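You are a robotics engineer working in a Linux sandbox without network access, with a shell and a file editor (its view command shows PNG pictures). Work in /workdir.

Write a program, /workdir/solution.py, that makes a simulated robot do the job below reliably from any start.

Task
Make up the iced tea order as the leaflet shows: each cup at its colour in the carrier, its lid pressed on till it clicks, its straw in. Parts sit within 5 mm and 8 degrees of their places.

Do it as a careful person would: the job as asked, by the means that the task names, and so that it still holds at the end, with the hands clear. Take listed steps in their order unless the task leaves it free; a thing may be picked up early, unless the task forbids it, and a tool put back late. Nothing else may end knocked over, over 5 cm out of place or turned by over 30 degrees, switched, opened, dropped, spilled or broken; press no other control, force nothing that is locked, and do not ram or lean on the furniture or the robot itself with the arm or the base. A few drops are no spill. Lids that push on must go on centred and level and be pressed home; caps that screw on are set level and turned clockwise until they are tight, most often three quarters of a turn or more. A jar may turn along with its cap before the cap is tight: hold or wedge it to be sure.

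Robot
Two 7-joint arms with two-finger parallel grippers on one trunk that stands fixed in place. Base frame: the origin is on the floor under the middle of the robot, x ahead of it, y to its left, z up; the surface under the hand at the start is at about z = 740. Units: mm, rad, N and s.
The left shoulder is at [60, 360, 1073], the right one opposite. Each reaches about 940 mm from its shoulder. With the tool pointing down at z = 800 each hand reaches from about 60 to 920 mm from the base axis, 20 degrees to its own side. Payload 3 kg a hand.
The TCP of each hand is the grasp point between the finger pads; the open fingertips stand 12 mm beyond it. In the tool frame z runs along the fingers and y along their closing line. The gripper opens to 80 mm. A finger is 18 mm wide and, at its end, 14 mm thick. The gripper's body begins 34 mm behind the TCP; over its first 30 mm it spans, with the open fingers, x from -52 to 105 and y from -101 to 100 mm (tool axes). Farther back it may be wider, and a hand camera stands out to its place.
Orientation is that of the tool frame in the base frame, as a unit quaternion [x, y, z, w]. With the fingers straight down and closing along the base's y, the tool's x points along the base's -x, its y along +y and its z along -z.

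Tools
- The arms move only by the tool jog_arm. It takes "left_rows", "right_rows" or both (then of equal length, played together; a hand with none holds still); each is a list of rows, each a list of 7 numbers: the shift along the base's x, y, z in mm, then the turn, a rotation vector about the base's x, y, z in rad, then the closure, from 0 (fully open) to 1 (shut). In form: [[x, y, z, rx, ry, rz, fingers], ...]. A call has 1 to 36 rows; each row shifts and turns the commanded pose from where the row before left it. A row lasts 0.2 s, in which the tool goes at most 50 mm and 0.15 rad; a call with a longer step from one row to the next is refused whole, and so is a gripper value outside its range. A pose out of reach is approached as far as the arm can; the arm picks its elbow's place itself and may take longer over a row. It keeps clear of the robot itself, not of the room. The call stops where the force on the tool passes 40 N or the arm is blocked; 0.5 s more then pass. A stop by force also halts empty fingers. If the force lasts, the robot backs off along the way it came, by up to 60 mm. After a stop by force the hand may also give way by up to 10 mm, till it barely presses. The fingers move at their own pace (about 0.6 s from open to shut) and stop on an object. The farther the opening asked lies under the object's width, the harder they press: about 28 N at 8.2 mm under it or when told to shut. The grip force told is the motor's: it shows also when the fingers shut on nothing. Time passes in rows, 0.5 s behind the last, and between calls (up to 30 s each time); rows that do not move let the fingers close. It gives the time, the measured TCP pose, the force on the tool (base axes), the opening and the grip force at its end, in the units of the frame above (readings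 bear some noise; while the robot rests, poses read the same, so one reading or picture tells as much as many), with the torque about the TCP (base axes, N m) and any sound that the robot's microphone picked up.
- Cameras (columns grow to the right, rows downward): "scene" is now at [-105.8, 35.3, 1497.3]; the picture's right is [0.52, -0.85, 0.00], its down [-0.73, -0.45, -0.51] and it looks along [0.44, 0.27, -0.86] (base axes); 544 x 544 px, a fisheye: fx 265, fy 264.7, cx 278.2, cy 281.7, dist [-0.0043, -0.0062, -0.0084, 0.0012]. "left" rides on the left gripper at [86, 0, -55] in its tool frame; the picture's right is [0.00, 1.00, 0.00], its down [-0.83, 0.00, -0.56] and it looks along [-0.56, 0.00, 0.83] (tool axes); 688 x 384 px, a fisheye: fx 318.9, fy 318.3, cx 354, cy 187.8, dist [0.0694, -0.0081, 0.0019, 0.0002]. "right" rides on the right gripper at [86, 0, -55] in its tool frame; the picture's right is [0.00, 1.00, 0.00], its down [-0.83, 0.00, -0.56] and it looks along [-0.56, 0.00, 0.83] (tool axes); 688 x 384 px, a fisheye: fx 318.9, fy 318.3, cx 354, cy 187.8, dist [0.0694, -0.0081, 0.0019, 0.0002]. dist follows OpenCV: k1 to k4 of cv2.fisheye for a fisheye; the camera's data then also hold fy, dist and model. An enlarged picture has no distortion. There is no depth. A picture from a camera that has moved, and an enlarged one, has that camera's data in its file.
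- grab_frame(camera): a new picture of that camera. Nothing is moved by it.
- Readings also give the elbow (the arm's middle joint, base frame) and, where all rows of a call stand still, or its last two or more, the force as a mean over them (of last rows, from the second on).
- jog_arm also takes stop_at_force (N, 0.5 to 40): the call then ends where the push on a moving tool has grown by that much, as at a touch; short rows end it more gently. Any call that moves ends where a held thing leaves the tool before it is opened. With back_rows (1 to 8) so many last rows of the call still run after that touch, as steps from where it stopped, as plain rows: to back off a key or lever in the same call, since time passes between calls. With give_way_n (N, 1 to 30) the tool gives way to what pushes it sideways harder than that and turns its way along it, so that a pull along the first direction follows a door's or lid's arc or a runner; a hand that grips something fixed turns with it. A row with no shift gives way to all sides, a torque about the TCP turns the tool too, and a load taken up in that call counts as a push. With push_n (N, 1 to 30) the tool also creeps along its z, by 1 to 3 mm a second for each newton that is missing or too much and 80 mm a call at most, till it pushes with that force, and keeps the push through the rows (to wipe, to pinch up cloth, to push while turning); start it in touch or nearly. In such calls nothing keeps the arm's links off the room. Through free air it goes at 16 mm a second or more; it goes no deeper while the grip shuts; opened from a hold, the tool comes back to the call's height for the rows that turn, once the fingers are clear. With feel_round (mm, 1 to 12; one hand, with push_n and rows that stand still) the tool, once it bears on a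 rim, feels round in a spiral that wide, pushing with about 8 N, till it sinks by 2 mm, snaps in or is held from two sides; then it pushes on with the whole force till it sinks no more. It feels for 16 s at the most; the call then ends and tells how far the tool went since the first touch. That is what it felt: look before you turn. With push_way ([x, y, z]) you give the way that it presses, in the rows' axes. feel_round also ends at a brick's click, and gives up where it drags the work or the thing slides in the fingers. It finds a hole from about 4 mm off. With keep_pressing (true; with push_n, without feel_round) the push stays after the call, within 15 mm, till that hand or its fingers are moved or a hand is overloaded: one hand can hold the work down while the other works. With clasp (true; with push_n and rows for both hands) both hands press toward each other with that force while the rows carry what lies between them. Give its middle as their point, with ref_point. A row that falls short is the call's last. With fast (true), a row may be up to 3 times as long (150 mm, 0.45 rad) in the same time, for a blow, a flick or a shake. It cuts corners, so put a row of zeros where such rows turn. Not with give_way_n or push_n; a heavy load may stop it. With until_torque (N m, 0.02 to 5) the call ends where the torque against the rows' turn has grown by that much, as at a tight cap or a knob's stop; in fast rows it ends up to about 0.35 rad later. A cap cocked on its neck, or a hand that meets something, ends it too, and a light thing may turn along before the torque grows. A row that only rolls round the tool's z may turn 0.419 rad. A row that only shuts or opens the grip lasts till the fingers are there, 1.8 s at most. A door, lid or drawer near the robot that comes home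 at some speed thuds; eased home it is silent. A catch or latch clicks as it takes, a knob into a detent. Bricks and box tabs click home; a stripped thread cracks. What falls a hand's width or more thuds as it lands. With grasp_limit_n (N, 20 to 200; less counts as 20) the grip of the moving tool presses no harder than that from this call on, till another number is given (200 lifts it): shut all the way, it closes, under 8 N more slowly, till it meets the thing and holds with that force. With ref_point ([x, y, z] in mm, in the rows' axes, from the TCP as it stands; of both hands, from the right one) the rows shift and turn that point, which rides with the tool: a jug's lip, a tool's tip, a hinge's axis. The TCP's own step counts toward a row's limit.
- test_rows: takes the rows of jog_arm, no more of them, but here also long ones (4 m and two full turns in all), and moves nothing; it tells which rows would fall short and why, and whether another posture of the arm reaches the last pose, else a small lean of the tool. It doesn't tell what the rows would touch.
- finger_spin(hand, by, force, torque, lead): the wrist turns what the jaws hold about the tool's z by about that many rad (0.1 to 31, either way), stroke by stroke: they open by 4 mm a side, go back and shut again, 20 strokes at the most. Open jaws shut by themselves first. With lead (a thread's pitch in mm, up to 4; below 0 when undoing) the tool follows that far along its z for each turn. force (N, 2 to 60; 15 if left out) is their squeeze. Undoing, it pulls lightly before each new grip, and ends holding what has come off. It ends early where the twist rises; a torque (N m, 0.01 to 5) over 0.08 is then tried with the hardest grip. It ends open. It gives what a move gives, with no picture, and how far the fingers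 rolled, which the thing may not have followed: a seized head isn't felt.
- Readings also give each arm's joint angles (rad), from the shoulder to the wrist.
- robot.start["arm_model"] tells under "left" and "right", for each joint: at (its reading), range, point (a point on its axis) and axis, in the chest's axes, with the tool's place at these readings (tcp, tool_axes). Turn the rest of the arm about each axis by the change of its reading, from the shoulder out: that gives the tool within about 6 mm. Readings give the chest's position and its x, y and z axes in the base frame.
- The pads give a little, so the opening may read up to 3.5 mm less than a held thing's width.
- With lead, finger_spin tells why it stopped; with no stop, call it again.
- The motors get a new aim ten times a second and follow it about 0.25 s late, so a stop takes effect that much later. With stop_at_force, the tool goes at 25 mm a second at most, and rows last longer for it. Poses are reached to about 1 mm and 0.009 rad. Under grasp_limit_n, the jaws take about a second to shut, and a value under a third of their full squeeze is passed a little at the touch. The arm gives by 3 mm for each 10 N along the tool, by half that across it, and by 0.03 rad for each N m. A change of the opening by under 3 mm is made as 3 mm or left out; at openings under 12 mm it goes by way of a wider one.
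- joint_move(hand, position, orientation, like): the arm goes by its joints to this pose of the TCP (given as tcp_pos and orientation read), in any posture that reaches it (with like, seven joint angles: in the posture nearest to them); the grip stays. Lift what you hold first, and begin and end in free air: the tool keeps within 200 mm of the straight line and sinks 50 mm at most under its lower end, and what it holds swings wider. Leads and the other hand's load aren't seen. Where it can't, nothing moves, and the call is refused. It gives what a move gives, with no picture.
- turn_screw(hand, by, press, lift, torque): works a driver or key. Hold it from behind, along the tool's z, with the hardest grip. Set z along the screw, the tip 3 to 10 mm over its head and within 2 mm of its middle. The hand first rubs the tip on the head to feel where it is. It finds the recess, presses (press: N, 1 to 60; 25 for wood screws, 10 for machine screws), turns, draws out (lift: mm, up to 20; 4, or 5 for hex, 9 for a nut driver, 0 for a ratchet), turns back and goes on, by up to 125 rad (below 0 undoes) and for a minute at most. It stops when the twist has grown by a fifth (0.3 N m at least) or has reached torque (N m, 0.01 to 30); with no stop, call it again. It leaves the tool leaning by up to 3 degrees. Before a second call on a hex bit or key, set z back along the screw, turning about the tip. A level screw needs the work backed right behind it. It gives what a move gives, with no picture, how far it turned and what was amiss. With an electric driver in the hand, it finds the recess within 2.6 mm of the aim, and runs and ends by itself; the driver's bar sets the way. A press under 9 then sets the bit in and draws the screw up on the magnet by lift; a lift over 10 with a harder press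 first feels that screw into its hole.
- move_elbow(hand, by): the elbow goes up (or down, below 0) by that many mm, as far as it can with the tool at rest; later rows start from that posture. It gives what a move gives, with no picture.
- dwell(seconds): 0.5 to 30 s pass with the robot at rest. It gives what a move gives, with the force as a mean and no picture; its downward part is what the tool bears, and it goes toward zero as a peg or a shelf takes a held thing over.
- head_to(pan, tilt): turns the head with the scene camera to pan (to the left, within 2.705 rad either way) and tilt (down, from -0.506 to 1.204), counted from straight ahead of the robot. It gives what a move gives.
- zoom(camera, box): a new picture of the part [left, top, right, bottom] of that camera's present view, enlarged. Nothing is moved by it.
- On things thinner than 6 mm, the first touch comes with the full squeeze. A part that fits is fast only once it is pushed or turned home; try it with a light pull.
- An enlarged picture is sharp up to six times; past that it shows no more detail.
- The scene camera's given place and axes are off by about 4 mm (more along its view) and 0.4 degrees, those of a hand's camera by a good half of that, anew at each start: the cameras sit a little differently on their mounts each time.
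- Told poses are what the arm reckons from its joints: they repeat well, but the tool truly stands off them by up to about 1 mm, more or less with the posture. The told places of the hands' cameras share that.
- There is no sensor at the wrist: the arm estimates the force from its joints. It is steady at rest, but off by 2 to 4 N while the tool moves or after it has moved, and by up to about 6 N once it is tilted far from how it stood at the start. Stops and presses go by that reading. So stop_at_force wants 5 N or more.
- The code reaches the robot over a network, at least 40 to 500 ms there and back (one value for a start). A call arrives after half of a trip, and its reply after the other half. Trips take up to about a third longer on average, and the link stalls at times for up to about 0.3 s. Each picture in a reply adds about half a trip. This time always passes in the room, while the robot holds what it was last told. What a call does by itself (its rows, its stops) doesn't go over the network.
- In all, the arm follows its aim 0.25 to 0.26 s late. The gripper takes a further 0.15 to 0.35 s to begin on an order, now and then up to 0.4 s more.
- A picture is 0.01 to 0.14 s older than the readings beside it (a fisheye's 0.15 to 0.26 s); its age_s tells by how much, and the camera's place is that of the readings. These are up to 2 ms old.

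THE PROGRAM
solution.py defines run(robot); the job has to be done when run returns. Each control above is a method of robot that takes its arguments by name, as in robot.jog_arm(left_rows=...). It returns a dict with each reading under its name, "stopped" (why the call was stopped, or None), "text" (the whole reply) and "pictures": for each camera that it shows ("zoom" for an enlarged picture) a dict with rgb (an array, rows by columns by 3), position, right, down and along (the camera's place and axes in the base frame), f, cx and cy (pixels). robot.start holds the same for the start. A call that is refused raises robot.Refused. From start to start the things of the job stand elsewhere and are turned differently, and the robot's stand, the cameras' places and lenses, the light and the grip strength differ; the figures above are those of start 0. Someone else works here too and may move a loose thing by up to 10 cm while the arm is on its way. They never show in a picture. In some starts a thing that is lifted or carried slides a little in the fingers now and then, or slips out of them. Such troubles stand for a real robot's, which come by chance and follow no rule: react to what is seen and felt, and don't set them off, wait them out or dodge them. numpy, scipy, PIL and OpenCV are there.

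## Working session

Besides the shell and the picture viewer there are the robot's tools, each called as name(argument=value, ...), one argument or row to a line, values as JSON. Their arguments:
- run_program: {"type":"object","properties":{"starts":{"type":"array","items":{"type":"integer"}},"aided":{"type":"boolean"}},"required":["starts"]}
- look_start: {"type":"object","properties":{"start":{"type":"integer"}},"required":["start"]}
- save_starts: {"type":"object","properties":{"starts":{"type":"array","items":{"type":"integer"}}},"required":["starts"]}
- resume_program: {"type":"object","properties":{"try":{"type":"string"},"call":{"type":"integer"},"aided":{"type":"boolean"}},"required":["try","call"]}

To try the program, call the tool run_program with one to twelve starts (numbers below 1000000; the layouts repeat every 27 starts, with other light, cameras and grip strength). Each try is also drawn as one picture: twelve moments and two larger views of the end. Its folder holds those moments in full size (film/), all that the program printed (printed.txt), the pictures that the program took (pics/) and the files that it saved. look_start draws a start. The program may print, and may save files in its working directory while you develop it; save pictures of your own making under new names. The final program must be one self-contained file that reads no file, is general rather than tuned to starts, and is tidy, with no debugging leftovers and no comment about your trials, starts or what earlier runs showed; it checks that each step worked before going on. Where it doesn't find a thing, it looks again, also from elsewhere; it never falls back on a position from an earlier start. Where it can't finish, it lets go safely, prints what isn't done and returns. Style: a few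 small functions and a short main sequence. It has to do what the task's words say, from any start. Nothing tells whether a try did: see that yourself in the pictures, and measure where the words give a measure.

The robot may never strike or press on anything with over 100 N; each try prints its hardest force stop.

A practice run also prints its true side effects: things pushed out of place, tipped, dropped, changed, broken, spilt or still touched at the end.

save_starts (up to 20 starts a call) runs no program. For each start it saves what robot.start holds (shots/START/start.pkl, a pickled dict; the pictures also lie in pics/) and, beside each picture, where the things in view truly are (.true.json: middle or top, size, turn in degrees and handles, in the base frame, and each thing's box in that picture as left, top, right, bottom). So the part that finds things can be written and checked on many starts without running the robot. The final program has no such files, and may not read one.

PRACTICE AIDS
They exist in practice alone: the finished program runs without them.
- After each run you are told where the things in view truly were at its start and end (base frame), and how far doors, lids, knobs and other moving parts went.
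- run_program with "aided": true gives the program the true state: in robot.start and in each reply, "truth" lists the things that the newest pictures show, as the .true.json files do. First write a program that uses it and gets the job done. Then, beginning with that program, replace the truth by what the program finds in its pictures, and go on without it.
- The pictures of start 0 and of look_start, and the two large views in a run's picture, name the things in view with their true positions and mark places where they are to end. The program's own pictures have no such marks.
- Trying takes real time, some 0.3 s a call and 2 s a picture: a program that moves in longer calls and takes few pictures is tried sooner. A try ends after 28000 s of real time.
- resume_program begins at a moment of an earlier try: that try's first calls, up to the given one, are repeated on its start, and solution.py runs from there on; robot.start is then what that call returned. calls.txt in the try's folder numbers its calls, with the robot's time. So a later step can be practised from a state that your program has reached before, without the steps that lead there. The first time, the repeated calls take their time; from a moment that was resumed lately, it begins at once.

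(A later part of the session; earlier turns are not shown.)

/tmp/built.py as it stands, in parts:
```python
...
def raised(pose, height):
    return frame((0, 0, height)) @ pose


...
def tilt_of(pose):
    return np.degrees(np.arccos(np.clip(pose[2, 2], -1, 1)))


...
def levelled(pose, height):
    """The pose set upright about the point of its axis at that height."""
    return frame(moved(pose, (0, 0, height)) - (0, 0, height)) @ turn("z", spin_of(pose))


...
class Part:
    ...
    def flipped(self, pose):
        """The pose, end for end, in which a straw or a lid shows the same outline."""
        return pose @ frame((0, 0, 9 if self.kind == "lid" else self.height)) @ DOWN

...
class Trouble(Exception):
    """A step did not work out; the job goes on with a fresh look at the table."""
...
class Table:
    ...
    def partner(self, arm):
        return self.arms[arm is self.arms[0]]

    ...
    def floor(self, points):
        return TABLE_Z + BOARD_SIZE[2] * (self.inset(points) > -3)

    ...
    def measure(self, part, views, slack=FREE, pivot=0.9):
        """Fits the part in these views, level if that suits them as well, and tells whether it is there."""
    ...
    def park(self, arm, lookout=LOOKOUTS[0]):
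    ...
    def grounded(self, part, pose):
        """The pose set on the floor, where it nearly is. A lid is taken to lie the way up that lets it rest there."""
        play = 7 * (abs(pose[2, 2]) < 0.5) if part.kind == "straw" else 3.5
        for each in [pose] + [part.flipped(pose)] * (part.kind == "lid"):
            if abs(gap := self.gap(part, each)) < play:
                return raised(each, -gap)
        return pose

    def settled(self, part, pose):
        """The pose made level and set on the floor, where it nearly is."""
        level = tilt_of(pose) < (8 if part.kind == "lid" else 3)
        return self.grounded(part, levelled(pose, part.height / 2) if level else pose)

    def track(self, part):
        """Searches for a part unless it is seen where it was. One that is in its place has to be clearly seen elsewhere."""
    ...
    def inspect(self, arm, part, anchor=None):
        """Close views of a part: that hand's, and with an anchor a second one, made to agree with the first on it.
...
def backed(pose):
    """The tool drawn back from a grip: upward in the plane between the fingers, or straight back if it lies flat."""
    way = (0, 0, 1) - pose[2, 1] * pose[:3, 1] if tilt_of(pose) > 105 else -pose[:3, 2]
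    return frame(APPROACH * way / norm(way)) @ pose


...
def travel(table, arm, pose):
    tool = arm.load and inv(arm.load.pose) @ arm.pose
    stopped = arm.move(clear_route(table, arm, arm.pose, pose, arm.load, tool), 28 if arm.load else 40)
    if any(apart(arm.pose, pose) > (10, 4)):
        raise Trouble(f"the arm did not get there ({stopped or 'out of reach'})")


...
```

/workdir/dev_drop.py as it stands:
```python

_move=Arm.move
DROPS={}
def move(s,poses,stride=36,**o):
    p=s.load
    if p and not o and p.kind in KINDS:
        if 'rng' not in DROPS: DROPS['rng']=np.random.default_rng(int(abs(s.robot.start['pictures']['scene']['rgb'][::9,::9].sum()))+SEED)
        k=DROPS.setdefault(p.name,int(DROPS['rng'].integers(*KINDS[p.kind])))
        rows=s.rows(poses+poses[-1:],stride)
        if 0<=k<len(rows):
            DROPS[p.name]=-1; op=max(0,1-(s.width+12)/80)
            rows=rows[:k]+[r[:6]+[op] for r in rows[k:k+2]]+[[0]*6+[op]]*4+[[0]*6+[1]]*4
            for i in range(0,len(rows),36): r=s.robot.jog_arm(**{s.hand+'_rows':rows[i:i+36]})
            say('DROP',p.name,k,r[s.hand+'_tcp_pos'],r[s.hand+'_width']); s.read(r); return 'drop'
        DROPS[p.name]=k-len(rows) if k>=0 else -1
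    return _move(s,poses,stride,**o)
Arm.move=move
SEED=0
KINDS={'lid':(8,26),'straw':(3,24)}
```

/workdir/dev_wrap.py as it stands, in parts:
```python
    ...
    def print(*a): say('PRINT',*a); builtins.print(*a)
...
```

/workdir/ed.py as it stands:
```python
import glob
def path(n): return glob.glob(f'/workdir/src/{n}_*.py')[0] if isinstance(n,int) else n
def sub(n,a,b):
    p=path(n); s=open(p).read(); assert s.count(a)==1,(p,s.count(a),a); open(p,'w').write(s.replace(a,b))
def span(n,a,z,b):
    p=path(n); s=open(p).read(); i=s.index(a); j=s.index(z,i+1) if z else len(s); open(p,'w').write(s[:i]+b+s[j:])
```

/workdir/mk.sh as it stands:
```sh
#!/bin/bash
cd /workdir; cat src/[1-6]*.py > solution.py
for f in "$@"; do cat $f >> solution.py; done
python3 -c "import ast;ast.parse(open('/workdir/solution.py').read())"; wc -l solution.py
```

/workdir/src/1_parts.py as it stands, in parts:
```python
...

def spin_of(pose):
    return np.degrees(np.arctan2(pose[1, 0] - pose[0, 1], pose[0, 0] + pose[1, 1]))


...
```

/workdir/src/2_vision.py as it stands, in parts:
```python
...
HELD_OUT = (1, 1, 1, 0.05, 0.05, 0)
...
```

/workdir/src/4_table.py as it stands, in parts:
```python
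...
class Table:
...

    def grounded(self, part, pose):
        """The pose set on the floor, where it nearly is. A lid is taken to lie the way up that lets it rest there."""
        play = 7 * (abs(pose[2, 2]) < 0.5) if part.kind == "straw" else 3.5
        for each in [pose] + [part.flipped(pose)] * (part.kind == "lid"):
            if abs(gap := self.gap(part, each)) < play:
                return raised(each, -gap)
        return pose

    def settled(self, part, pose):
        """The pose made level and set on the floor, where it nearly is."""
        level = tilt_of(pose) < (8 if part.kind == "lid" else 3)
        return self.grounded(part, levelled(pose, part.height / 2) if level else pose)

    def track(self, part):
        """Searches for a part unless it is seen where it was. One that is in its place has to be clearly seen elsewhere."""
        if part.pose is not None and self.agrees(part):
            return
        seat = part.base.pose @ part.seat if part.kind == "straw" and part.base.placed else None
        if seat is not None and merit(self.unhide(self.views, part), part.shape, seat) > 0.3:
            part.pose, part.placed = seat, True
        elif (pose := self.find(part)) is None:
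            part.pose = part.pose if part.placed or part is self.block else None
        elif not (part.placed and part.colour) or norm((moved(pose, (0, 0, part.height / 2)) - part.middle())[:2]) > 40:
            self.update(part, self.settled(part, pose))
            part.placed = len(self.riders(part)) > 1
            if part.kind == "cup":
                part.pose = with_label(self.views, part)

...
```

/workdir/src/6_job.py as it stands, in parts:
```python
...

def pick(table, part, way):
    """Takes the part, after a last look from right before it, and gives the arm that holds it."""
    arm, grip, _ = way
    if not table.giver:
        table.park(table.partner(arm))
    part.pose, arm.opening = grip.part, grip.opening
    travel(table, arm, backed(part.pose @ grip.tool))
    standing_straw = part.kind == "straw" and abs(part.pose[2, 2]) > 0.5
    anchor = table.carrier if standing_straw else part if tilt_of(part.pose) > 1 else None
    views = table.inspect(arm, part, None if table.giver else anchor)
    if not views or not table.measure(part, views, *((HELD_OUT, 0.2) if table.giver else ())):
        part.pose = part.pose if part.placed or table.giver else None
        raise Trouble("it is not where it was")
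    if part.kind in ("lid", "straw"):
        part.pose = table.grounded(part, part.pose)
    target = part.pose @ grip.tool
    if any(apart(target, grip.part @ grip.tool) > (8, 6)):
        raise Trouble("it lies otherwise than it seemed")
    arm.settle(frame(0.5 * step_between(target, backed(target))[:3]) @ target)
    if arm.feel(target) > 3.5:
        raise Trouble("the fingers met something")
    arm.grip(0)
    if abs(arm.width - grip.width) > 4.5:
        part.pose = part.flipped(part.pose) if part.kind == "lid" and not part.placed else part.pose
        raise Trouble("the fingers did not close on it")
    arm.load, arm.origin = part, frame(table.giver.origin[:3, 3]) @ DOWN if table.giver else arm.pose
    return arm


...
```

run_program(
  starts=[12,15,25,27,29,35,37,41,46,47,48,50],
  aided=true,
)

```text
start 12: the program ran to its end; ended at 434 s after 266 calls; force stops 0; side effects: none; picture: runs/022_start12/film.png
truly, at the start (base frame, mm): pulp cup carrier middle [524.0, 63.0, 771.0], turned -43.0 degrees; yellow tea cup middle [710.0, 240.0, 800.0], turned -120.0 degrees; yellow straw middle [705.0, 56.0, 832.0], turned -89.0 degrees; green tea cup middle [650.0, 418.0, 800.0], turned -60.0 degrees; green straw middle [706.0, 6.0, 832.0], turned -89.0 degrees; red tea cup middle [554.0, 237.0, 800.0], turned 116.0 degrees; red straw middle [704.0, 106.0, 832.0], turned -89.0 degrees; yellow cup lid middle [684.0, -235.0, 760.0], turned 39.0 degrees; green cup lid middle [750.0, -102.0, 760.0], turned -155.0 degrees; red cup lid middle [557.0, -136.0, 760.0], turned 164.0 degrees; grey prep board middle [630.0, 55.0, 746.0], turned -89.0 degrees; wooden straw block middle [705.0, 56.0, 768.0], turned -89.0 degrees
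truly, at the end (base frame, mm): pulp cup carrier middle [573.0, 58.0, 771.0], turned -90.0 degrees; yellow tea cup middle [573.0, 142.0, 804.0], turned -90.0 degrees; yellow straw middle [573.0, 141.0, 835.0], turned -89.0 degrees; green tea cup middle [573.0, 58.0, 804.0], turned -90.0 degrees; green straw middle [574.0, 58.0, 835.0], turned -59.0 degrees; red tea cup middle [574.0, -25.0, 804.0], turned -90.0 degrees; red straw middle [573.0, -25.0, 835.0], turned -89.0 degrees; yellow cup lid middle [573.0, 142.0, 853.0], turned 67.0 degrees; green cup lid middle [573.0, 58.0, 853.0], turned -99.0 degrees; red cup lid middle [574.0, -25.0, 853.0], turned 132.0 degrees
The order is made up.
calls 266 cpu 74

start 15: the program ran to its end; ended at 526 s after 297 calls; force stops 0; side effects: none; picture: runs/022_start15/film.png
truly, at the start (base frame, mm): pulp cup carrier middle [575.0, 163.0, 771.0], turned 84.0 degrees; yellow tea cup middle [793.0, 276.0, 800.0], turned 19.0 degrees; yellow straw middle [768.0, 121.0, 832.0], turned -93.0 degrees; green tea cup middle [707.0, 469.0, 800.0], turned -18.0 degrees; green straw middle [765.0, 71.0, 832.0], turned -93.0 degrees; red tea cup middle [643.0, 347.0, 800.0], turned 168.0 degrees; red straw middle [771.0, 171.0, 832.0], turned -93.0 degrees; yellow cup lid middle [720.0, -214.0, 760.0], turned 149.0 degrees; green cup lid middle [778.0, -18.0, 760.0], turned 168.0 degrees; red cup lid middle [555.0, -53.0, 760.0], turned 83.0 degrees; grey prep board middle [693.0, 126.0, 746.0], turned -93.0 degrees; wooden straw block middle [768.0, 121.0, 768.0], turned -93.0 degrees
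truly, at the end (base frame, mm): pulp cup carrier middle [635.0, 150.0, 771.0], turned -93.0 degrees; yellow tea cup middle [641.0, 233.0, 804.0], turned -94.0 degrees; yellow straw middle [641.0, 233.0, 835.0], turned -111.0 degrees; green tea cup middle [636.0, 150.0, 804.0], turned -93.0 degrees; green straw middle [635.0, 151.0, 835.0], turned -66.0 degrees; red tea cup middle [630.0, 67.0, 804.0], turned -94.0 degrees; red straw middle [630.0, 67.0, 835.0], turned -97.0 degrees; yellow cup lid middle [641.0, 233.0, 853.0], turned 176.0 degrees; green cup lid middle [636.0, 150.0, 853.0], turned 178.0 degrees; red cup lid middle [630.0, 67.0, 853.0], turned 90.0 degrees
carrier: it slipped out of the fingers
yellow cup: it slipped out of the fingers
The order is made up.
calls 297 cpu 85

start 25: the program ran to its end; ended at 475 s after 275 calls; force stops 0; side effects: none; picture: runs/022_start25/film.png
truly, at the start (base frame, mm): pulp cup carrier middle [529.0, 58.0, 771.0], turned 116.0 degrees; yellow tea cup middle [719.0, 162.0, 800.0], turned 109.0 degrees; yellow straw middle [706.0, 34.0, 832.0], turned -90.0 degrees; green tea cup middle [673.0, 276.0, 800.0], turned 2.0 degrees; green straw middle [706.0, -16.0, 832.0], turned -90.0 degrees; red tea cup middle [572.0, 235.0, 800.0], turned -90.0 degrees; red straw middle [707.0, 84.0, 832.0], turned -90.0 degrees; yellow cup lid middle [654.0, -309.0, 760.0], turned 166.0 degrees; green cup lid middle [744.0, -138.0, 760.0], turned 28.0 degrees; red cup lid middle [534.0, -174.0, 760.0], turned -97.0 degrees; grey prep board middle [631.0, 34.0, 746.0], turned -90.0 degrees; wooden straw block middle [706.0, 34.0, 768.0], turned -90.0 degrees; cucumber round middle [789.0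, -210.0, 1466.0], turned -86.0 degrees; cucumber round middle [789.0, -300.0, 1466.0], turned -89.0 degrees; cherry tomato middle [789.0, -115.0, 1473.0], turned -90.0 degrees
truly, at the end (base frame, mm): pulp cup carrier middle [574.0, 34.0, 771.0], turned -91.0 degrees; yellow tea cup middle [576.0, 118.0, 804.0], turned -90.0 degrees; yellow straw middle [577.0, 118.0, 835.0], turned -91.0 degrees; green tea cup middle [575.0, 34.0, 804.0], turned -91.0 degrees; green straw middle [575.0, 34.0, 835.0], turned -76.0 degrees; red tea cup middle [574.0, -49.0, 804.0], turned -90.0 degrees; red straw middle [574.0, -48.0, 835.0], turned -92.0 degrees; yellow cup lid middle [576.0, 118.0, 853.0], turned -159.0 degrees; green cup lid middle [575.0, 34.0, 853.0], turned 63.0 degrees; red cup lid middle [574.0, -49.0, 853.0], turned -110.0 degrees
red cup: it is not where it was
The order is made up.
calls 275 cpu 89

start 27: the program ran to its end; ended at 526 s after 325 calls; force stops 0; side effects: none; picture: runs/022_start27/film.png
truly, at the start (base frame, mm): pulp cup carrier middle [599.0, 148.0, 770.0], turned -41.0 degrees; yellow tea cup middle [810.0, 340.0, 800.0], turned -90.0 degrees; yellow straw middle [815.0, 140.0, 832.0], turned -90.0 degrees; green tea cup middle [779.0, 591.0, 765.0], turned -23.0 degrees; green straw middle [815.0, 90.0, 832.0], turned -90.0 degrees; red tea cup middle [539.0, 365.0, 765.0], turned 92.0 degrees; red straw middle [815.0, 190.0, 832.0], turned -90.0 degrees; yellow cup lid middle [785.0, -166.0, 760.0], turned -96.0 degrees; green cup lid middle [857.0, -48.0, 760.0], turned 61.0 degrees; red cup lid middle [716.0, -36.0, 760.0], turned 87.0 degrees; grey prep board middle [740.0, 140.0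, 746.0], turned -90.0 degrees; wooden straw block middle [815.0, 140.0, 768.0], turned -90.0 degrees
truly, at the end (base frame, mm): pulp cup carrier middle [683.0, 182.0, 771.0], turned -91.0 degrees; yellow tea cup middle [685.0, 267.0, 804.0], turned -91.0 degrees; yellow straw middle [685.0, 267.0, 835.0], turned -85.0 degrees; green tea cup middle [684.0, 183.0, 804.0], turned -91.0 degrees; green straw middle [684.0, 184.0, 835.0], turned -136.0 degrees; red tea cup middle [683.0, 99.0, 804.0], turned -89.0 degrees; red straw middle [683.0, 99.0, 835.0], turned -46.0 degrees; yellow cup lid middle [685.0, 267.0, 853.0], turned -16.0 degrees; green cup lid middle [684.0, 183.0, 853.0], turned 90.0 degrees; red cup lid middle [683.0, 99.0, 853.0], turned 102.0 degrees
yellow straw: it lies otherwise than it seemed
The order is made up.
calls 325 cpu 79

start 29: the program ran to its end; ended at 529 s after 298 calls; force stops 0; side effects: none; picture: runs/022_start29/film.png
truly, at the start (base frame, mm): pulp cup carrier middle [549.0, -39.0, 770.0], turned 83.0 degrees; yellow tea cup middle [804.0, 151.0, 800.0], turned -79.0 degrees; yellow straw middle [760.0, -20.0, 832.0], turned -92.0 degrees; green tea cup middle [694.0, 317.0, 800.0], turned 37.0 degrees; green straw middle [758.0, -70.0, 832.0], turned -92.0 degrees; red tea cup middle [600.0, 157.0, 800.0], turned -137.0 degrees; red straw middle [761.0, 30.0, 832.0], turned -92.0 degrees; yellow cup lid middle [687.0, -352.0, 760.0], turned -169.0 degrees; green cup lid middle [720.0, -153.0, 760.0], turned 87.0 degrees; red cup lid middle [619.0, -216.0, 760.0], turned -92.0 degrees; grey prep board middle [685.0, -18.0, 746.0], turned -92.0 degrees; wooden straw block middle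 [760.0, -20.0, 768.0], turned -92.0 degrees
truly, at the end (base frame, mm): pulp cup carrier middle [627.0, -20.0, 771.0], turned -92.0 degrees; yellow tea cup middle [630.0, 63.0, 804.0], turned -92.0 degrees; yellow straw middle [630.0, 63.0, 835.0], turned -80.0 degrees; green tea cup middle [628.0, -20.0, 804.0], turned -93.0 degrees; green straw middle [628.0, -20.0, 835.0], turned -93.0 degrees; red tea cup middle [625.0, -104.0, 804.0], turned -92.0 degrees; red straw middle [624.0, -103.0, 835.0], turned -109.0 degrees; yellow cup lid middle [630.0, 63.0, 853.0], turned -139.0 degrees; green cup lid middle [628.0, -20.0, 853.0], turned 108.0 degrees; red cup lid middle [625.0, -104.0, 853.0], turned -125.0 degrees
red cup: it slipped out of the fingers
yellow lid: it lies otherwise than it seemed
The order is made up.
calls 298 cpu 102

start 35: the program ran to its end; ended at 609 s after 308 calls; force stops 0; side effects: none; picture: runs/022_start35/film.png
truly, at the start (base frame, mm): pulp cup carrier middle [641.0, 164.0, 771.0], turned -80.0 degrees; yellow tea cup middle [854.0, 316.0, 800.0], turned 35.0 degrees; yellow straw middle [815.0, 140.0, 832.0], turned -90.0 degrees; green tea cup middle [789.0, 482.0, 800.0], turned -144.0 degrees; green straw middle [815.0, 90.0, 832.0], turned -90.0 degrees; red tea cup middle [544.0, 370.0, 765.0], turned 89.0 degrees; red straw middle [815.0, 190.0, 832.0], turned -90.0 degrees; yellow cup lid middle [780.0, -142.0, 760.0], turned 12.0 degrees; green cup lid middle [811.0, -48.0, 760.0], turned -169.0 degrees; red cup lid middle [653.0, -95.0, 760.0], turned -13.0 degrees
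truly, at the end (base frame, mm): pulp cup carrier middle [683.0, 140.0, 771.0], turned -90.0 degrees; yellow tea cup middle [683.0, 224.0, 804.0], turned -90.0 degrees; yellow straw middle [682.0, 224.0, 835.0], turned -90.0 degrees; green tea cup middle [683.0, 141.0, 804.0], turned -92.0 degrees; green straw middle [683.0, 141.0, 835.0], turned -60.0 degrees; red tea cup middle [683.0, 57.0, 804.0], turned -87.0 degrees; red straw middle [682.0, 57.0, 835.0], turned -89.0 degrees; yellow cup lid middle [683.0, 224.0, 853.0], turned 31.0 degrees; green cup lid middle [683.0, 141.0, 853.0], turned 173.0 degrees; red cup lid middle [683.0, 57.0, 853.0], turned -19.0 degrees
green lid: the fingers did not close on it
yellow lid: it slipped out of the fingers
The order is made up.
calls 308 cpu 78

start 37: the program ran to its end; ended at 407 s after 263 calls; force stops 0; side effects: none; picture: runs/022_start37/film.png
truly, at the start (base frame, mm): pulp cup carrier middle [689.0, 92.0, 771.0], turned -92.0 degrees; yellow tea cup middle [839.0, 252.0, 800.0], turned 73.0 degrees; yellow straw middle [819.0, 87.0, 832.0], turned -92.0 degrees; green tea cup middle [719.0, 307.0, 800.0], turned 134.0 degrees; green straw middle [817.0, 37.0, 832.0], turned -92.0 degrees; red tea cup middle [540.0, 293.0, 765.0], turned 68.0 degrees; red straw middle [821.0, 137.0, 832.0], turned -92.0 degrees; yellow cup lid middle [758.0, -198.0, 760.0], turned 74.0 degrees; green cup lid middle [777.0, -100.0, 760.0], turned 148.0 degrees; red cup lid middle [625.0, -95.0, 760.0], turned 83.0 degrees; grey prep board middle [744.0, 90.0, 746.0], turned -92.0 degrees; wooden straw block middle [819.0, 87.0, 768.0], turned -92.0 degrees
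truly, at the end (base frame, mm): pulp cup carrier middle [691.0, 92.0, 771.0], turned -92.0 degrees; yellow tea cup middle [695.0, 176.0, 804.0], turned -92.0 degrees; yellow straw middle [694.0, 175.0, 835.0], turned -80.0 degrees; green tea cup middle [692.0, 93.0, 804.0], turned -94.0 degrees; green straw middle [692.0, 93.0, 835.0], turned -65.0 degrees; red tea cup middle [688.0, 9.0, 804.0], turned -92.0 degrees; red straw middle [689.0, 9.0, 835.0], turned -95.0 degrees; yellow cup lid middle [695.0, 176.0, 853.0], turned 132.0 degrees; green cup lid middle [692.0, 93.0, 853.0], turned -167.0 degrees; red cup lid middle [688.0, 9.0, 853.0], turned 85.0 degrees
The order is made up.
calls 263 cpu 64

start 41: the program ran to its end; ended at 530 s after 300 calls; force stops 0; side effects: none; picture: runs/022_start41/film.png
truly, at the start (base frame, mm): pulp cup carrier middle [551.0, 45.0, 768.0], turned -88.0 degrees; yellow tea cup middle [813.0, 175.0, 800.0], turned 9.0 degrees; yellow straw middle [770.0, 54.0, 832.0], turned -87.0 degrees; green tea cup middle [681.0, 350.0, 800.0], turned -87.0 degrees; green straw middle [772.0, 4.0, 832.0], turned -87.0 degrees; red tea cup middle [652.0, 237.0, 800.0], turned 96.0 degrees; red straw middle [768.0, 104.0, 832.0], turned -87.0 degrees; yellow cup lid middle [728.0, -215.0, 760.0], turned 103.0 degrees; green cup lid middle [742.0, -111.0, 760.0], turned 21.0 degrees; red cup lid middle [607.0, -172.0, 760.0], turned 146.0 degrees; grey prep board middle [695.0, 50.0, 746.0], turned -87.0 degrees; wooden straw block middle [770.0, 54.0, 768.0], turned -87.0 degrees
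truly, at the end (base frame, mm): pulp cup carrier middle [625.0, 26.0, 771.0], turned -87.0 degrees; yellow tea cup middle [622.0, 109.0, 804.0], turned -87.0 degrees; yellow straw middle [621.0, 109.0, 835.0], turned -73.0 degrees; green tea cup middle [626.0, 26.0, 804.0], turned -87.0 degrees; green straw middle [626.0, 26.0, 835.0], turned -84.0 degrees; red tea cup middle [631.0, -58.0, 804.0], turned -87.0 degrees; red straw middle [630.0, -59.0, 835.0], turned -99.0 degrees; yellow cup lid middle [622.0, 109.0, 853.0], turned 113.0 degrees; green cup lid middle [626.0, 26.0, 853.0], turned 33.0 degrees; red cup lid middle [631.0, -58.0, 853.0], turned 134.0 degrees
green cup: it slipped out of the fingers
yellow cup: it slipped out of the fingers
The order is made up.
calls 300 cpu 82

start 46: the program ran to its end; ended at 469 s after 280 calls; force stops 0; side effects: none; picture: runs/022_start46/film.png
truly, at the start (base frame, mm): pulp cup carrier middle [634.0, 167.0, 771.0], turned 88.0 degrees; yellow tea cup middle [760.0, 390.0, 800.0], turned -90.0 degrees; yellow straw middle [765.0, 190.0, 832.0], turned -90.0 degrees; green tea cup middle [718.0, 510.0, 800.0], turned 18.0 degrees; green straw middle [765.0, 140.0, 832.0], turned -90.0 degrees; red tea cup middle [602.0, 376.0, 800.0], turned 119.0 degrees; red straw middle [765.0, 240.0, 832.0], turned -90.0 degrees; yellow cup lid middle [712.0, -130.0, 760.0], turned 134.0 degrees; green cup lid middle [746.0, 42.0, 760.0], turned -150.0 degrees; red cup lid middle [598.0, -30.0, 760.0], turned 37.0 degrees; grey prep board middle [690.0, 190.0, 746.0], turned -90.0 degrees; wooden straw block middle [765.0, 190.0, 768.0], turned -90.0 degrees
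truly, at the end (base frame, mm): pulp cup carrier middle [634.0, 171.0, 771.0], turned -90.0 degrees; yellow tea cup middle [635.0, 254.0, 804.0], turned -90.0 degrees; yellow straw middle [635.0, 254.0, 835.0], turned -90.0 degrees; green tea cup middle [635.0, 171.0, 804.0], turned -90.0 degrees; green straw middle [635.0, 172.0, 835.0], turned -75.0 degrees; red tea cup middle [635.0, 87.0, 804.0], turned -91.0 degrees; red straw middle [636.0, 87.0, 835.0], turned -75.0 degrees; yellow cup lid middle [635.0, 254.0, 853.0], turned 157.0 degrees; green cup lid middle [635.0, 171.0, 853.0], turned -102.0 degrees; red cup lid middle [635.0, 87.0, 853.0], turned 36.0 degrees
carrier: the fingers met something
The order is made up.
calls 280 cpu 83

start 47: the program ran to its end; ended at 639 s after 338 calls; force stops 0; side effects: none; picture: runs/022_start47/film.png
truly, at the start (base frame, mm): pulp cup carrier middle [685.0, 206.0, 771.0], turned -94.0 degrees; yellow tea cup middle [798.0, 328.0, 800.0], turned -125.0 degrees; yellow straw middle [815.0, 198.0, 832.0], turned -94.0 degrees; green tea cup middle [765.0, 428.0, 800.0], turned -8.0 degrees; green straw middle [812.0, 148.0, 832.0], turned -94.0 degrees; red tea cup middle [547.0, 418.0, 765.0], turned -98.0 degrees; red straw middle [818.0, 248.0, 832.0], turned -94.0 degrees; yellow cup lid middle [742.0, -160.0, 760.0], turned 135.0 degrees; green cup lid middle [851.0, 41.0, 760.0], turned 67.0 degrees; red cup lid middle [673.0, 25.0, 760.0], turned 176.0 degrees; grey prep board middle [740.0, 203.0, 746.0], turned -94.0 degrees; wooden straw block middle [815.0, 198.0, 768.0], turned -94.0 degrees
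truly, at the end (base frame, mm): pulp cup carrier middle [686.0, 206.0, 771.0], turned -94.0 degrees; yellow tea cup middle [692.0, 289.0, 804.0], turned -94.0 degrees; yellow straw middle [691.0, 289.0, 835.0], turned -68.0 degrees; green tea cup middle [687.0, 206.0, 804.0], turned -93.0 degrees; green straw middle [687.0, 206.0, 835.0], turned -67.0 degrees; red tea cup middle [681.0, 123.0, 804.0], turned -91.0 degrees; red straw middle [680.0, 122.0, 835.0], turned -83.0 degrees; yellow cup lid middle [692.0, 289.0, 853.0], turned -143.0 degrees; green cup lid middle [687.0, 206.0, 853.0], turned 56.0 degrees; red cup lid middle [681.0, 123.0, 853.0], turned 122.0 degrees
red cup: it slipped out of the fingers
The order is made up.
calls 338 cpu 82

start 48: the program ran to its end; ended at 434 s after 274 calls; force stops 0; side effects: none; picture: runs/022_start48/film.png
truly, at the start (base frame, mm): pulp cup carrier middle [517.0, 67.0, 771.0], turned 164.0 degrees; yellow tea cup middle [713.0, 211.0, 800.0], turned 67.0 degrees; yellow straw middle [725.0, 61.0, 832.0], turned -89.0 degrees; green tea cup middle [659.0, 337.0, 800.0], turned -95.0 degrees; green straw middle [726.0, 11.0, 832.0], turned -89.0 degrees; red tea cup middle [573.0, 275.0, 800.0], turned 159.0 degrees; red straw middle [724.0, 111.0, 832.0], turned -89.0 degrees; yellow cup lid middle [709.0, -262.0, 760.0], turned -95.0 degrees; green cup lid middle [758.0, -117.0, 760.0], turned 93.0 degrees; red cup lid middle [521.0, -190.0, 759.0], turned 107.0 degrees; grey prep board middle [650.0, 59.0, 746.0], turned -89.0 degrees; wooden straw block middle [725.0, 61.0, 768.0], turned -89.0 degrees
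truly, at the end (base frame, mm): pulp cup carrier middle [592.0, 57.0, 771.0], turned -89.0 degrees; yellow tea cup middle [591.0, 141.0, 804.0], turned -89.0 degrees; yellow straw middle [591.0, 141.0, 835.0], turned -87.0 degrees; green tea cup middle [593.0, 58.0, 804.0], turned -88.0 degrees; green straw middle [593.0, 58.0, 835.0], turned -72.0 degrees; red tea cup middle [595.0, -26.0, 804.0], turned -90.0 degrees; red straw middle [594.0, -25.0, 835.0], turned -87.0 degrees; yellow cup lid middle [591.0, 141.0, 853.0], turned -52.0 degrees; green cup lid middle [593.0, 58.0, 853.0], turned 110.0 degrees; red cup lid middle [595.0, -26.0, 853.0], turned 95.0 degrees
The order is made up.
calls 274 cpu 77

start 50: the program ran to its end; ended at 500 s after 270 calls; force stops 0; side effects: none; picture: runs/022_start50/film.png
truly, at the start (base frame, mm): pulp cup carrier middle [576.0, 130.0, 771.0], turned 128.0 degrees; yellow tea cup middle [789.0, 288.0, 800.0], turned 20.0 degrees; yellow straw middle [765.0, 128.0, 832.0], turned -90.0 degrees; green tea cup middle [717.0, 396.0, 800.0], turned 59.0 degrees; green straw middle [765.0, 78.0, 832.0], turned -90.0 degrees; red tea cup middle [605.0, 351.0, 800.0], turned 135.0 degrees; red straw middle [765.0, 178.0, 832.0], turned -90.0 degrees; yellow cup lid middle [688.0, -222.0, 760.0], turned -70.0 degrees; green cup lid middle [777.0, -31.0, 760.0], turned 168.0 degrees; red cup lid middle [552.0, -100.0, 758.0], turned 51.0 degrees; grey prep board middle [690.0, 128.0, 746.0], turned -90.0 degrees; wooden straw block middle [765.0, 128.0, 768.0], turned -90.0 degrees; iced tea leaflet middle [948.0, 82.0, 873.0], turned -89.0 degrees
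truly, at the end (base frame, mm): pulp cup carrier middle [633.0, 128.0, 771.0], turned -91.0 degrees; yellow tea cup middle [634.0, 211.0, 804.0], turned -92.0 degrees; yellow straw middle [633.0, 211.0, 835.0], turned -91.0 degrees; green tea cup middle [634.0, 128.0, 804.0], turned -91.0 degrees; green straw middle [634.0, 128.0, 835.0], turned -76.0 degrees; red tea cup middle [632.0, 45.0, 804.0], turned -92.0 degrees; red straw middle [632.0, 44.0, 835.0], turned -91.0 degrees; yellow cup lid middle [634.0, 211.0, 853.0], turned -33.0 degrees; green cup lid middle [634.0, 128.0, 853.0], turned -177.0 degrees; red cup lid middle [632.0, 45.0, 853.0], turned 43.0 degrees
The order is made up.
calls 270 cpu 74
```

```bash
cd /workdir; for d in runs/022_*; do echo "== $d"; grep -n "FAIL\|lower False\|CONFIRM.*False\|REFUSED\|no way" $d/trace.txt | sed 's/ cpu.*//' | cut -c1-140; done; grep -B7 -A6 "PRINT green lid" runs/022_start35/trace.txt | grep -v zoom | cut -c1-170; grep -B6 -A6 "PRINT carrier" runs/022_start46/trace.txt | grep -v zoom| cut -c1-170
```

```text
== runs/022_start12
18:  no way carrier 0
25:  no way carrier 0
== runs/022_start15
18:  no way carrier 0
25:  no way carrier 0
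193:  no way yellow lid 24
== runs/022_start25
18:  no way carrier 0
25:  no way carrier 0
39:  measure red cup 1 0.02 FAIL [572.7, 233.8, 799.5] t0.0 s-90 | err [-15.3, -74.2, -0.5] T t0 y-97.0
== runs/022_start27
18:  no way carrier 0
28:  no way carrier 0
101:CONFIRM green cup False [682.5, 182.1, 804.4] t0.0 s-106 | err [0.5, -0.9, 0.4] T t0 y-106.0
== runs/022_start29
18:  no way carrier 0
28:  no way carrier 0
186:  no way yellow lid 24
187:  no way yellow lid 168
192:  align yellow lid 0.49 FAIL [ 0.9  2.5 -1.5]
== runs/022_start35
18:  no way carrier 0
25:  no way carrier 0
== runs/022_start37
== runs/022_start41
18:  no way carrier 0
28:  no way carrier 0
== runs/022_start46
18:  no way carrier 0
29:  no way carrier 0
36:  no way carrier 0
== runs/022_start47
50:CONFIRM red cup False [680.7, 122.5, 803.5] t0.0 s-78 | err [1.7, 0.5, -0.5] T t0 y-79.0
69:CONFIRM red cup False [679.6, 122.0, 803.4] t0.0 s-75 | err [0.6, -0.0, -0.6] T t0 y-75.0
225:  no way yellow lid 24
232:  no way yellow lid 24
== runs/022_start48
18:  no way carrier 0
28:  no way carrier 0
== runs/022_start50
18:  no way carrier 0
25:  no way carrier 0
PLAN green lid right take h21 l10 set h45 l10 green cup [ 0.  0. 89.] spin 165 cpu 0.8
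  measure green lid 1 0.99  [810.9, -47.9, 759.1] t0.0 s51 | err [-0.1, 0.1, -0.9] T t0 y-169.0
#140 t293.0 right {'stop_at_force': 6} [811.9, -47.8, 775.2] F [3.1, -1.8, 1.4] w 57.7 []
  feel 0.6 [-0.4 -0.4  0.1]
#141 t296.4 right {'grasp_limit_n': 22} [812.2, -48.1, 774.9] F [2.4, -0.8, 3.0] w 0.0 []
PRINT green lid: the fingers did not close on it
#142 t298.1 right {'grasp_limit_n': 22} [812.2, -48.1, 774.9] F [2.5, -0.9, 2.8] w 28.0 []
  found green lid [729.0, -66.0, 760.0] t0.0 s154 [0.95] | err [0.0, 0.0, 0.0] T t0 y-166.0 cpu 0.7
PLAN green lid right take h64 l10 set h45 l10 green cup [ 0.  0. 89.] spin -135 cpu 1.4
  no way carrier 0 cpu 0.0
PLAN carrier left take h-2 l0 set h-180 l0 board [ 20. -55.  12.] spin 0 cpu 2.7
  measure carrier 1 0.89  [634.1, 167.8, 770.4] t0.0 s88 | err [0.1, 0.8, -0.6] T t0 y88.0
#18 t39.8 left {'stop_at_force': 6} [635.8, 209.5, 802.3] F [-0.9, 0.5, 2.9] w 55.1 ["stopped in row 7 (left hand): the force on the tool changed by as much as was asked;
  feel 15.9 [-0.1 -0.2 15.9]
PRINT carrier: the fingers met something
  found carrier [618.7, 192.9, 771.0] t0.0 s88 [0.69] | err [0.7, -0.1, 0.0] T t0 y89.0 cpu 7.2
  no way carrier 0 cpu 0.0
PLAN carrier left take h-182 l0 set h-0 l0 board [ 20. -55.  12.] spin 0 cpu 3.0
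```

```bash
cd /workdir && sed -n 17,92p runs/022_start47/trace.txt | grep -v "zoom\|align" | sed 's/ cpu.*//' | cut -c1-150; echo; sed -n 180,215p runs/022_start29/trace.txt | grep -v "zoom" | sed 's/ cpu.*//' | cut -c1-150
```

```text
  found yellow straw [816.1, 197.3, 832.3] t0.0 s0 [0.91] | err [1.1, -0.7, 0.3] T t0 y-94.0
PLAN red cup left take h-186 l46 set h-134 l40 carrier [84.  0.  4.] spin 30
  measure red cup 1 1.00  [548.4, 418.2, 765.1] t86.5 s-115 | err [1.4, 0.2, 0.1] T t86 y-98.0
  measure red cup 2 1.00  [548.3, 418.2, 765.5] t85.8 s-115 | err [1.3, 0.2, 0.5] T t86 y-98.0
#20 t51.7 left {'stop_at_force': 6} [512.9, 422.1, 770.9] F [-2.0, 1.0, -0.7] w 76.0 []
  feel 0.5 [-0.3  0.4  0.2]
#21 t54.2 left {'grasp_limit_n': 22} [512.9, 422.1, 771.0] F [-1.9, 1.0, -0.7] w 55.9 []
PLAN red cup left held set h-134 l40 carrier [84.  0.  4.] spin 30
  measure carrier 1 0.90  [686.5, 207.2, 771.0] t0.0 s-93 | err [1.5, 1.2, 0.0] T t0 y-94.0
  measure red cup 2 0.67  [681.6, 121.4, 854.5] t0.0 s-64 | err [1.6, 1.4, -0.5] T t0 y-78.0
  aim [681.6, 121.4, 854.5] t0.0 s-78 | err [1.6, 1.4, -0.5] T t0 y-78.0 change [ 1.5 14. ]
PLAN red cup left held set h-135 l40 carrier [84.  0.  4.] spin 15
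  measure carrier 1 0.89  [686.4, 207.0, 771.0] t0.0 s-93 | err [1.4, 1.0, 0.0] T t0 y-94.0
  measure red cup 2 0.84  [681.6, 123.6, 853.4] t0.0 s-78 | err [1.6, 1.6, -0.6] T t0 y-78.0
  aim [681.6, 123.6, 853.4] t0.0 s-78 | err [1.6, 1.6, -0.6] T t0 y-78.0 change [0.2 0.1]
#33 t75.1 left {'stop_at_force': 6} [681.9, 124.1, 838.2] F [-0.7, -0.1, -1.2] w 55.9 ["stopped in row 13 (left hand): the force on the tool changed b
  feel 0.9 [-0.5  0.1  0.7]
  lower True
#34 t76.7 left {'grasp_limit_n': 22} [682.0, 124.1, 838.2] F [-0.8, -0.1, -1.1] w 67.8 []
  measure carrier 1 0.92  [686.3, 206.7, 771.0] t0.0 s-93 | err [1.3, 0.7, 0.0] T t0 y-94.0
  measure red cup 2 0.96  [680.7, 122.5, 803.5] t0.0 s-93 | err [1.7, 0.5, -0.5] T t0 y-79.0
CONFIRM red cup False [680.7, 122.5, 803.5] t0.0 s-78 | err [1.7, 0.5, -0.5] T t0 y-79.0
PLAN red cup left take h-18 l0 set h-34 l0 carrier [84.  0.  4.] spin 0
  measure red cup 1 0.96  [679.1, 121.5, 803.2] t0.0 s-78 | err [0.1, -0.5, -0.8] T t0 y-79.0
#50 t107.8 left {'stop_at_force': 6} [679.6, 120.9, 839.6] F [-1.0, -0.2, -0.5] w 75.8 []
  feel 0.8 [ 0.5 -0.6 -0.1]
#51 t110.1 left {'grasp_limit_n': 22} [679.6, 121.0, 839.8] F [-0.9, -0.2, -0.5] w 56.5 []
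PLAN red cup left held set h-34 l0 carrier [84.  0.  4.] spin 0
#53 t112.4 left {} [681.0, 121.5, 899.9] F [-2.0, -0.6, -1.4] w 51.7 ['stopped in row 5 (left hand): the held thing left the tool; the commanded pose 
PRINT red cup: it slipped out of the fingers
#54 t114.1 left {'grasp_limit_n': 22} [680.8, 121.4, 900.0] F [-2.2, -0.4, -1.3] w 63.6 []
  measure carrier 1 0.94  [685.0, 205.5, 771.0] t0.0 s-94 | err [-0.0, -0.5, -0.0] T t0 y-94.0
  measure red cup 2 0.89  [679.6, 122.0, 803.4] t0.0 s-93 | err [0.6, -0.0, -0.6] T t0 y-75.0
CONFIRM red cup False [679.6, 122.0, 803.4] t0.0 s-75 | err [0.6, -0.0, -0.6] T t0 y-75.0
PLAN red cup left take h-6 l0 set h-25 l0 carrier [84.  0.  4.] spin 0
  measure red cup 1 0.96  [679.3, 122.0, 803.4] t0.0 s-75 | err [0.3, 0.0, -0.6] T t0 y-75.0
#70 t144.4 left {'stop_at_force': 6} [679.3, 122.1, 840.3] F [-0.9, -1.0, 0.1] w 75.6 []
  feel 0.4 [-0.   0.1  0.4]
#71 t146.7 left {'grasp_limit_n': 22} [679.3, 122.1, 840.2] F [-0.9, -1.2, 0.2] w 57.1 []
PLAN red cup left held set h-26 l0 carrier [84.  0.  4.] spin 0
  measure carrier 1 0.96  [684.8, 205.6, 771.0] t0.0 s-94 | err [-0.2, -0.4, -0.0] T t0 y-94.0
  measure red cup 2 0.96  [679.8, 122.1, 852.5] t0.0 s-93 | err [-0.2, 0.1, -0.5] T t0 y-93.0
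  aim [679.8, 122.1, 852.5] t0.0 s-95 | err [-0.2, 0.1, -0.5] T t0 y-93.0 change [0.9 2. ]
#78 t159.4 left {'stop_at_force': 6} [679.3, 121.4, 840.3] F [0.3, -1.2, -0.2] w 56.9 ["stopped in row 14 (left hand): the force on the tool changed b
  feel 0.9 [-0.  -0.4  0.8]
  lower True
#79 t161.2 left {'grasp_limit_n': 22} [679.3, 121.3, 840.3] F [0.5, -1.2, 0.5] w 69.1 []
  measure carrier 1 0.95  [684.8, 205.3, 771.0] t0.0 s-94 | err [-0.2, -0.7, -0.0] T t0 y-94.0

  align carrier 0.96  [ 1.9 -0.5 -2. ]
  measure green lid 2 0.93  [627.4, -21.2, 853.0] t0.0 s-92 | err [-0.6, -1.2, -0.0] T t0 y108.0
CONFIRM green lid True [627.4, -21.2, 853.3] t0.0 s-92 | err [-0.6, -1.2, 0.3] T t0 y108.0
  no way yellow lid 24
  no way yellow lid 168
PLAN yellow lid right take h-0 l30 set h88 l60 board [  16. -170.  230.] spin -180
  measure yellow lid 1 1.00  [686.2, -352.7, 752.8] t176.6 s4 | err [-0.8, -0.7, -7.2] T t0 y-169.0
  align yellow lid 0.49 FAIL [ 0.9  2.5 -1.5]
  align yellow lid 0.91  [1.9 5.5 0.4]
  measure yellow lid 2 0.95  [686.1, -352.7, 752.9] t178.5 s-19 | err [-0.9, -0.7, -7.1] T t0 y-169.0
PRINT yellow lid: it lies otherwise than it seemed
PLAN yellow lid right take h5 l2 set h34 l0 yellow cup [ 0.  0. 89.] spin 120
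  measure yellow lid 1 0.98  [686.3, -352.6, 759.6] t0.0 s-0 | err [-0.7, -0.6, -0.4] T t0 y-169.0
  align yellow lid 0.97  [ 0.7  2.7 -1.3]
  measure yellow lid 2 0.97  [686.3, -352.6, 759.7] t0.0 s-0 | err [-0.7, -0.6, -0.3] T t0 y-169.0
#198 t349.4 right {'stop_at_force': 6} [686.6, -351.8, 773.1] F [1.6, -0.9, 0.1] w 57.8 []
  feel 1.1 [ 0.3  0.8 -0.6]
#199 t351.4 right {'grasp_limit_n': 22} [686.6, -351.8, 773.1] F [1.6, -1.0, 0.2] w 42.8 []
PLAN yellow lid right held set h34 l0 yellow cup [ 0.  0. 89.] spin 120
  measure yellow cup 1 0.89  [628.8, 62.1, 803.5] t0.0 s-92 | err [-0.2, -0.9, -0.5] T t0 y-92.0
  align yellow cup 0.87  [ 2.4 -1.6 -2.9]
  measure yellow lid 2 1.00  [654.4, 79.3, 918.6] t0.0 s28 | err [0.4, -0.7, -0.4] T t0 y-140.0
  aim [654.4, 79.3, 918.6] t0.0 s28 | err [0.4, -0.7, -0.4] T t0 y-140.0 change [1.  0.2]
```

```bash
cd /workdir && cat > e4.py <<'E'
from ed import *
span(4,'    def grounded(','    def track(','''    def settled(self, part, pose):
        """The pose made level, and set on the floor, where it nearly is."""
        if tilt_of(pose) < (8 if part.kind == "lid" else 3):
            pose = levelled(pose, part.height / 2)
        gap, play = self.gap(part, pose), 7 * lies_flat(pose) if part.kind == "straw" else 3.5
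        return raised(pose, -gap) if abs(gap) < play else pose

''')
sub(1,'def spin_of(','''def lies_flat(pose):
    return abs(pose[2, 2]) < 0.5


def spin_of(''')
span(6,'def pick(','    target = part.pose @ grip.tool','''def last_look(table, arm, part):
    """Measures a part from right before it. A lid is taken to lie the way up that lets it rest on the floor."""
    anchor = table.carrier if part.kind == "straw" and not lies_flat(part.pose) else part if tilt_of(part.pose) > 1 else None
    views = table.inspect(arm, part, None if table.giver else anchor)
    if not views or not table.measure(part, views, *((HELD_OUT, 0.2) if table.giver else ())):
        part.pose = part.pose if part.placed or table.giver else None
        raise Trouble("it is not where it was")
    if part.kind == "lid":
        part.pose = min(part.pose, part.flipped(part.pose), key=lambda pose: abs(table.gap(part, pose)) > 3.5)
    elif part.kind == "straw" and lies_flat(part.pose):
        part.pose = table.settled(part, part.pose)


def pick(table, part, way):
    """Takes the part and gives the arm that holds it."""
    arm, grip, _ = way
    if not table.giver:
        table.park(table.partner(arm))
    part.pose, arm.opening = grip.part, grip.opening
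    travel(table, arm, backed(part.pose @ grip.tool))
    last_look(table, arm, part)
''')
E
python3 e4.py; ./mk.sh; python3 t6.py 0 | tail -3; for d in runs/022_*; do echo "$d: $(grep -o 'F \[[^]]*\]' $d/trace.txt | python3 -c "
import sys,numpy as np
print(max(np.linalg.norm(eval(l[2:])) for l in sys.stdin).round(1))") minshare $(grep measure $d/trace.txt | grep -v FAIL | awk '{for(i=1;i<=NF;i++) if($i ~ /^[01]\.[0-9][0-9]$/){print $i,$2,$3; break}}' | sort | head -3 | tr '\n' ';')"; done
```

```text
1179 solution.py
  green straw   left  take h-45 l12 c17/18 set h-15 l12 c26/28 cpu 0.6
  yellow straw  left  take h-15 l6 c90/24 set h-15 l6 c27/26 cpu 0.8
The order is made up.
runs/022_start12: 18.3 minshare 0.74 red cup;0.77 green cup;0.82 carrier 1;
runs/022_start15: 18.2 minshare 0.74 green cup;0.74 yellow cup;0.81 carrier 1;
runs/022_start25: 16.6 minshare 0.72 red cup;0.74 carrier 1;0.79 carrier 1;
runs/022_start27: 17.0 minshare 0.42 carrier 2;0.57 carrier 1;0.79 carrier 1;
runs/022_start29: 17.3 minshare 0.71 carrier 1;0.73 carrier 1;0.76 carrier 1;
runs/022_start35: 17.5 minshare 0.73 yellow cup;0.78 carrier 1;0.85 carrier 1;
runs/022_start37: 17.7 minshare 0.74 yellow cup;0.76 yellow cup;0.77 green cup;
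runs/022_start41: 18.3 minshare 0.74 carrier 1;0.74 yellow cup;0.79 red cup;
runs/022_start46: 18.0 minshare 0.64 green cup;0.75 red cup;0.85 carrier 1;
runs/022_start47: 17.6 minshare 0.67 red cup;0.72 green cup;0.77 carrier 1;
runs/022_start48: 17.6 minshare 0.29 carrier 2;0.50 carrier 1;0.74 yellow cup;
runs/022_start50: 18.4 minshare 0.66 carrier 1;0.66 green cup;0.78 carrier 1;
```

```bash
cd /workdir && sed -i "s/^SEED=.*/SEED=1/; s/^KINDS=.*/KINDS={'cup':(4,26),'lid':(6,40),'straw':(3,50)}/" dev_drop.py && ./mk.sh dev_wrap.py dev_drop.py
```

```text
1292 solution.py
```

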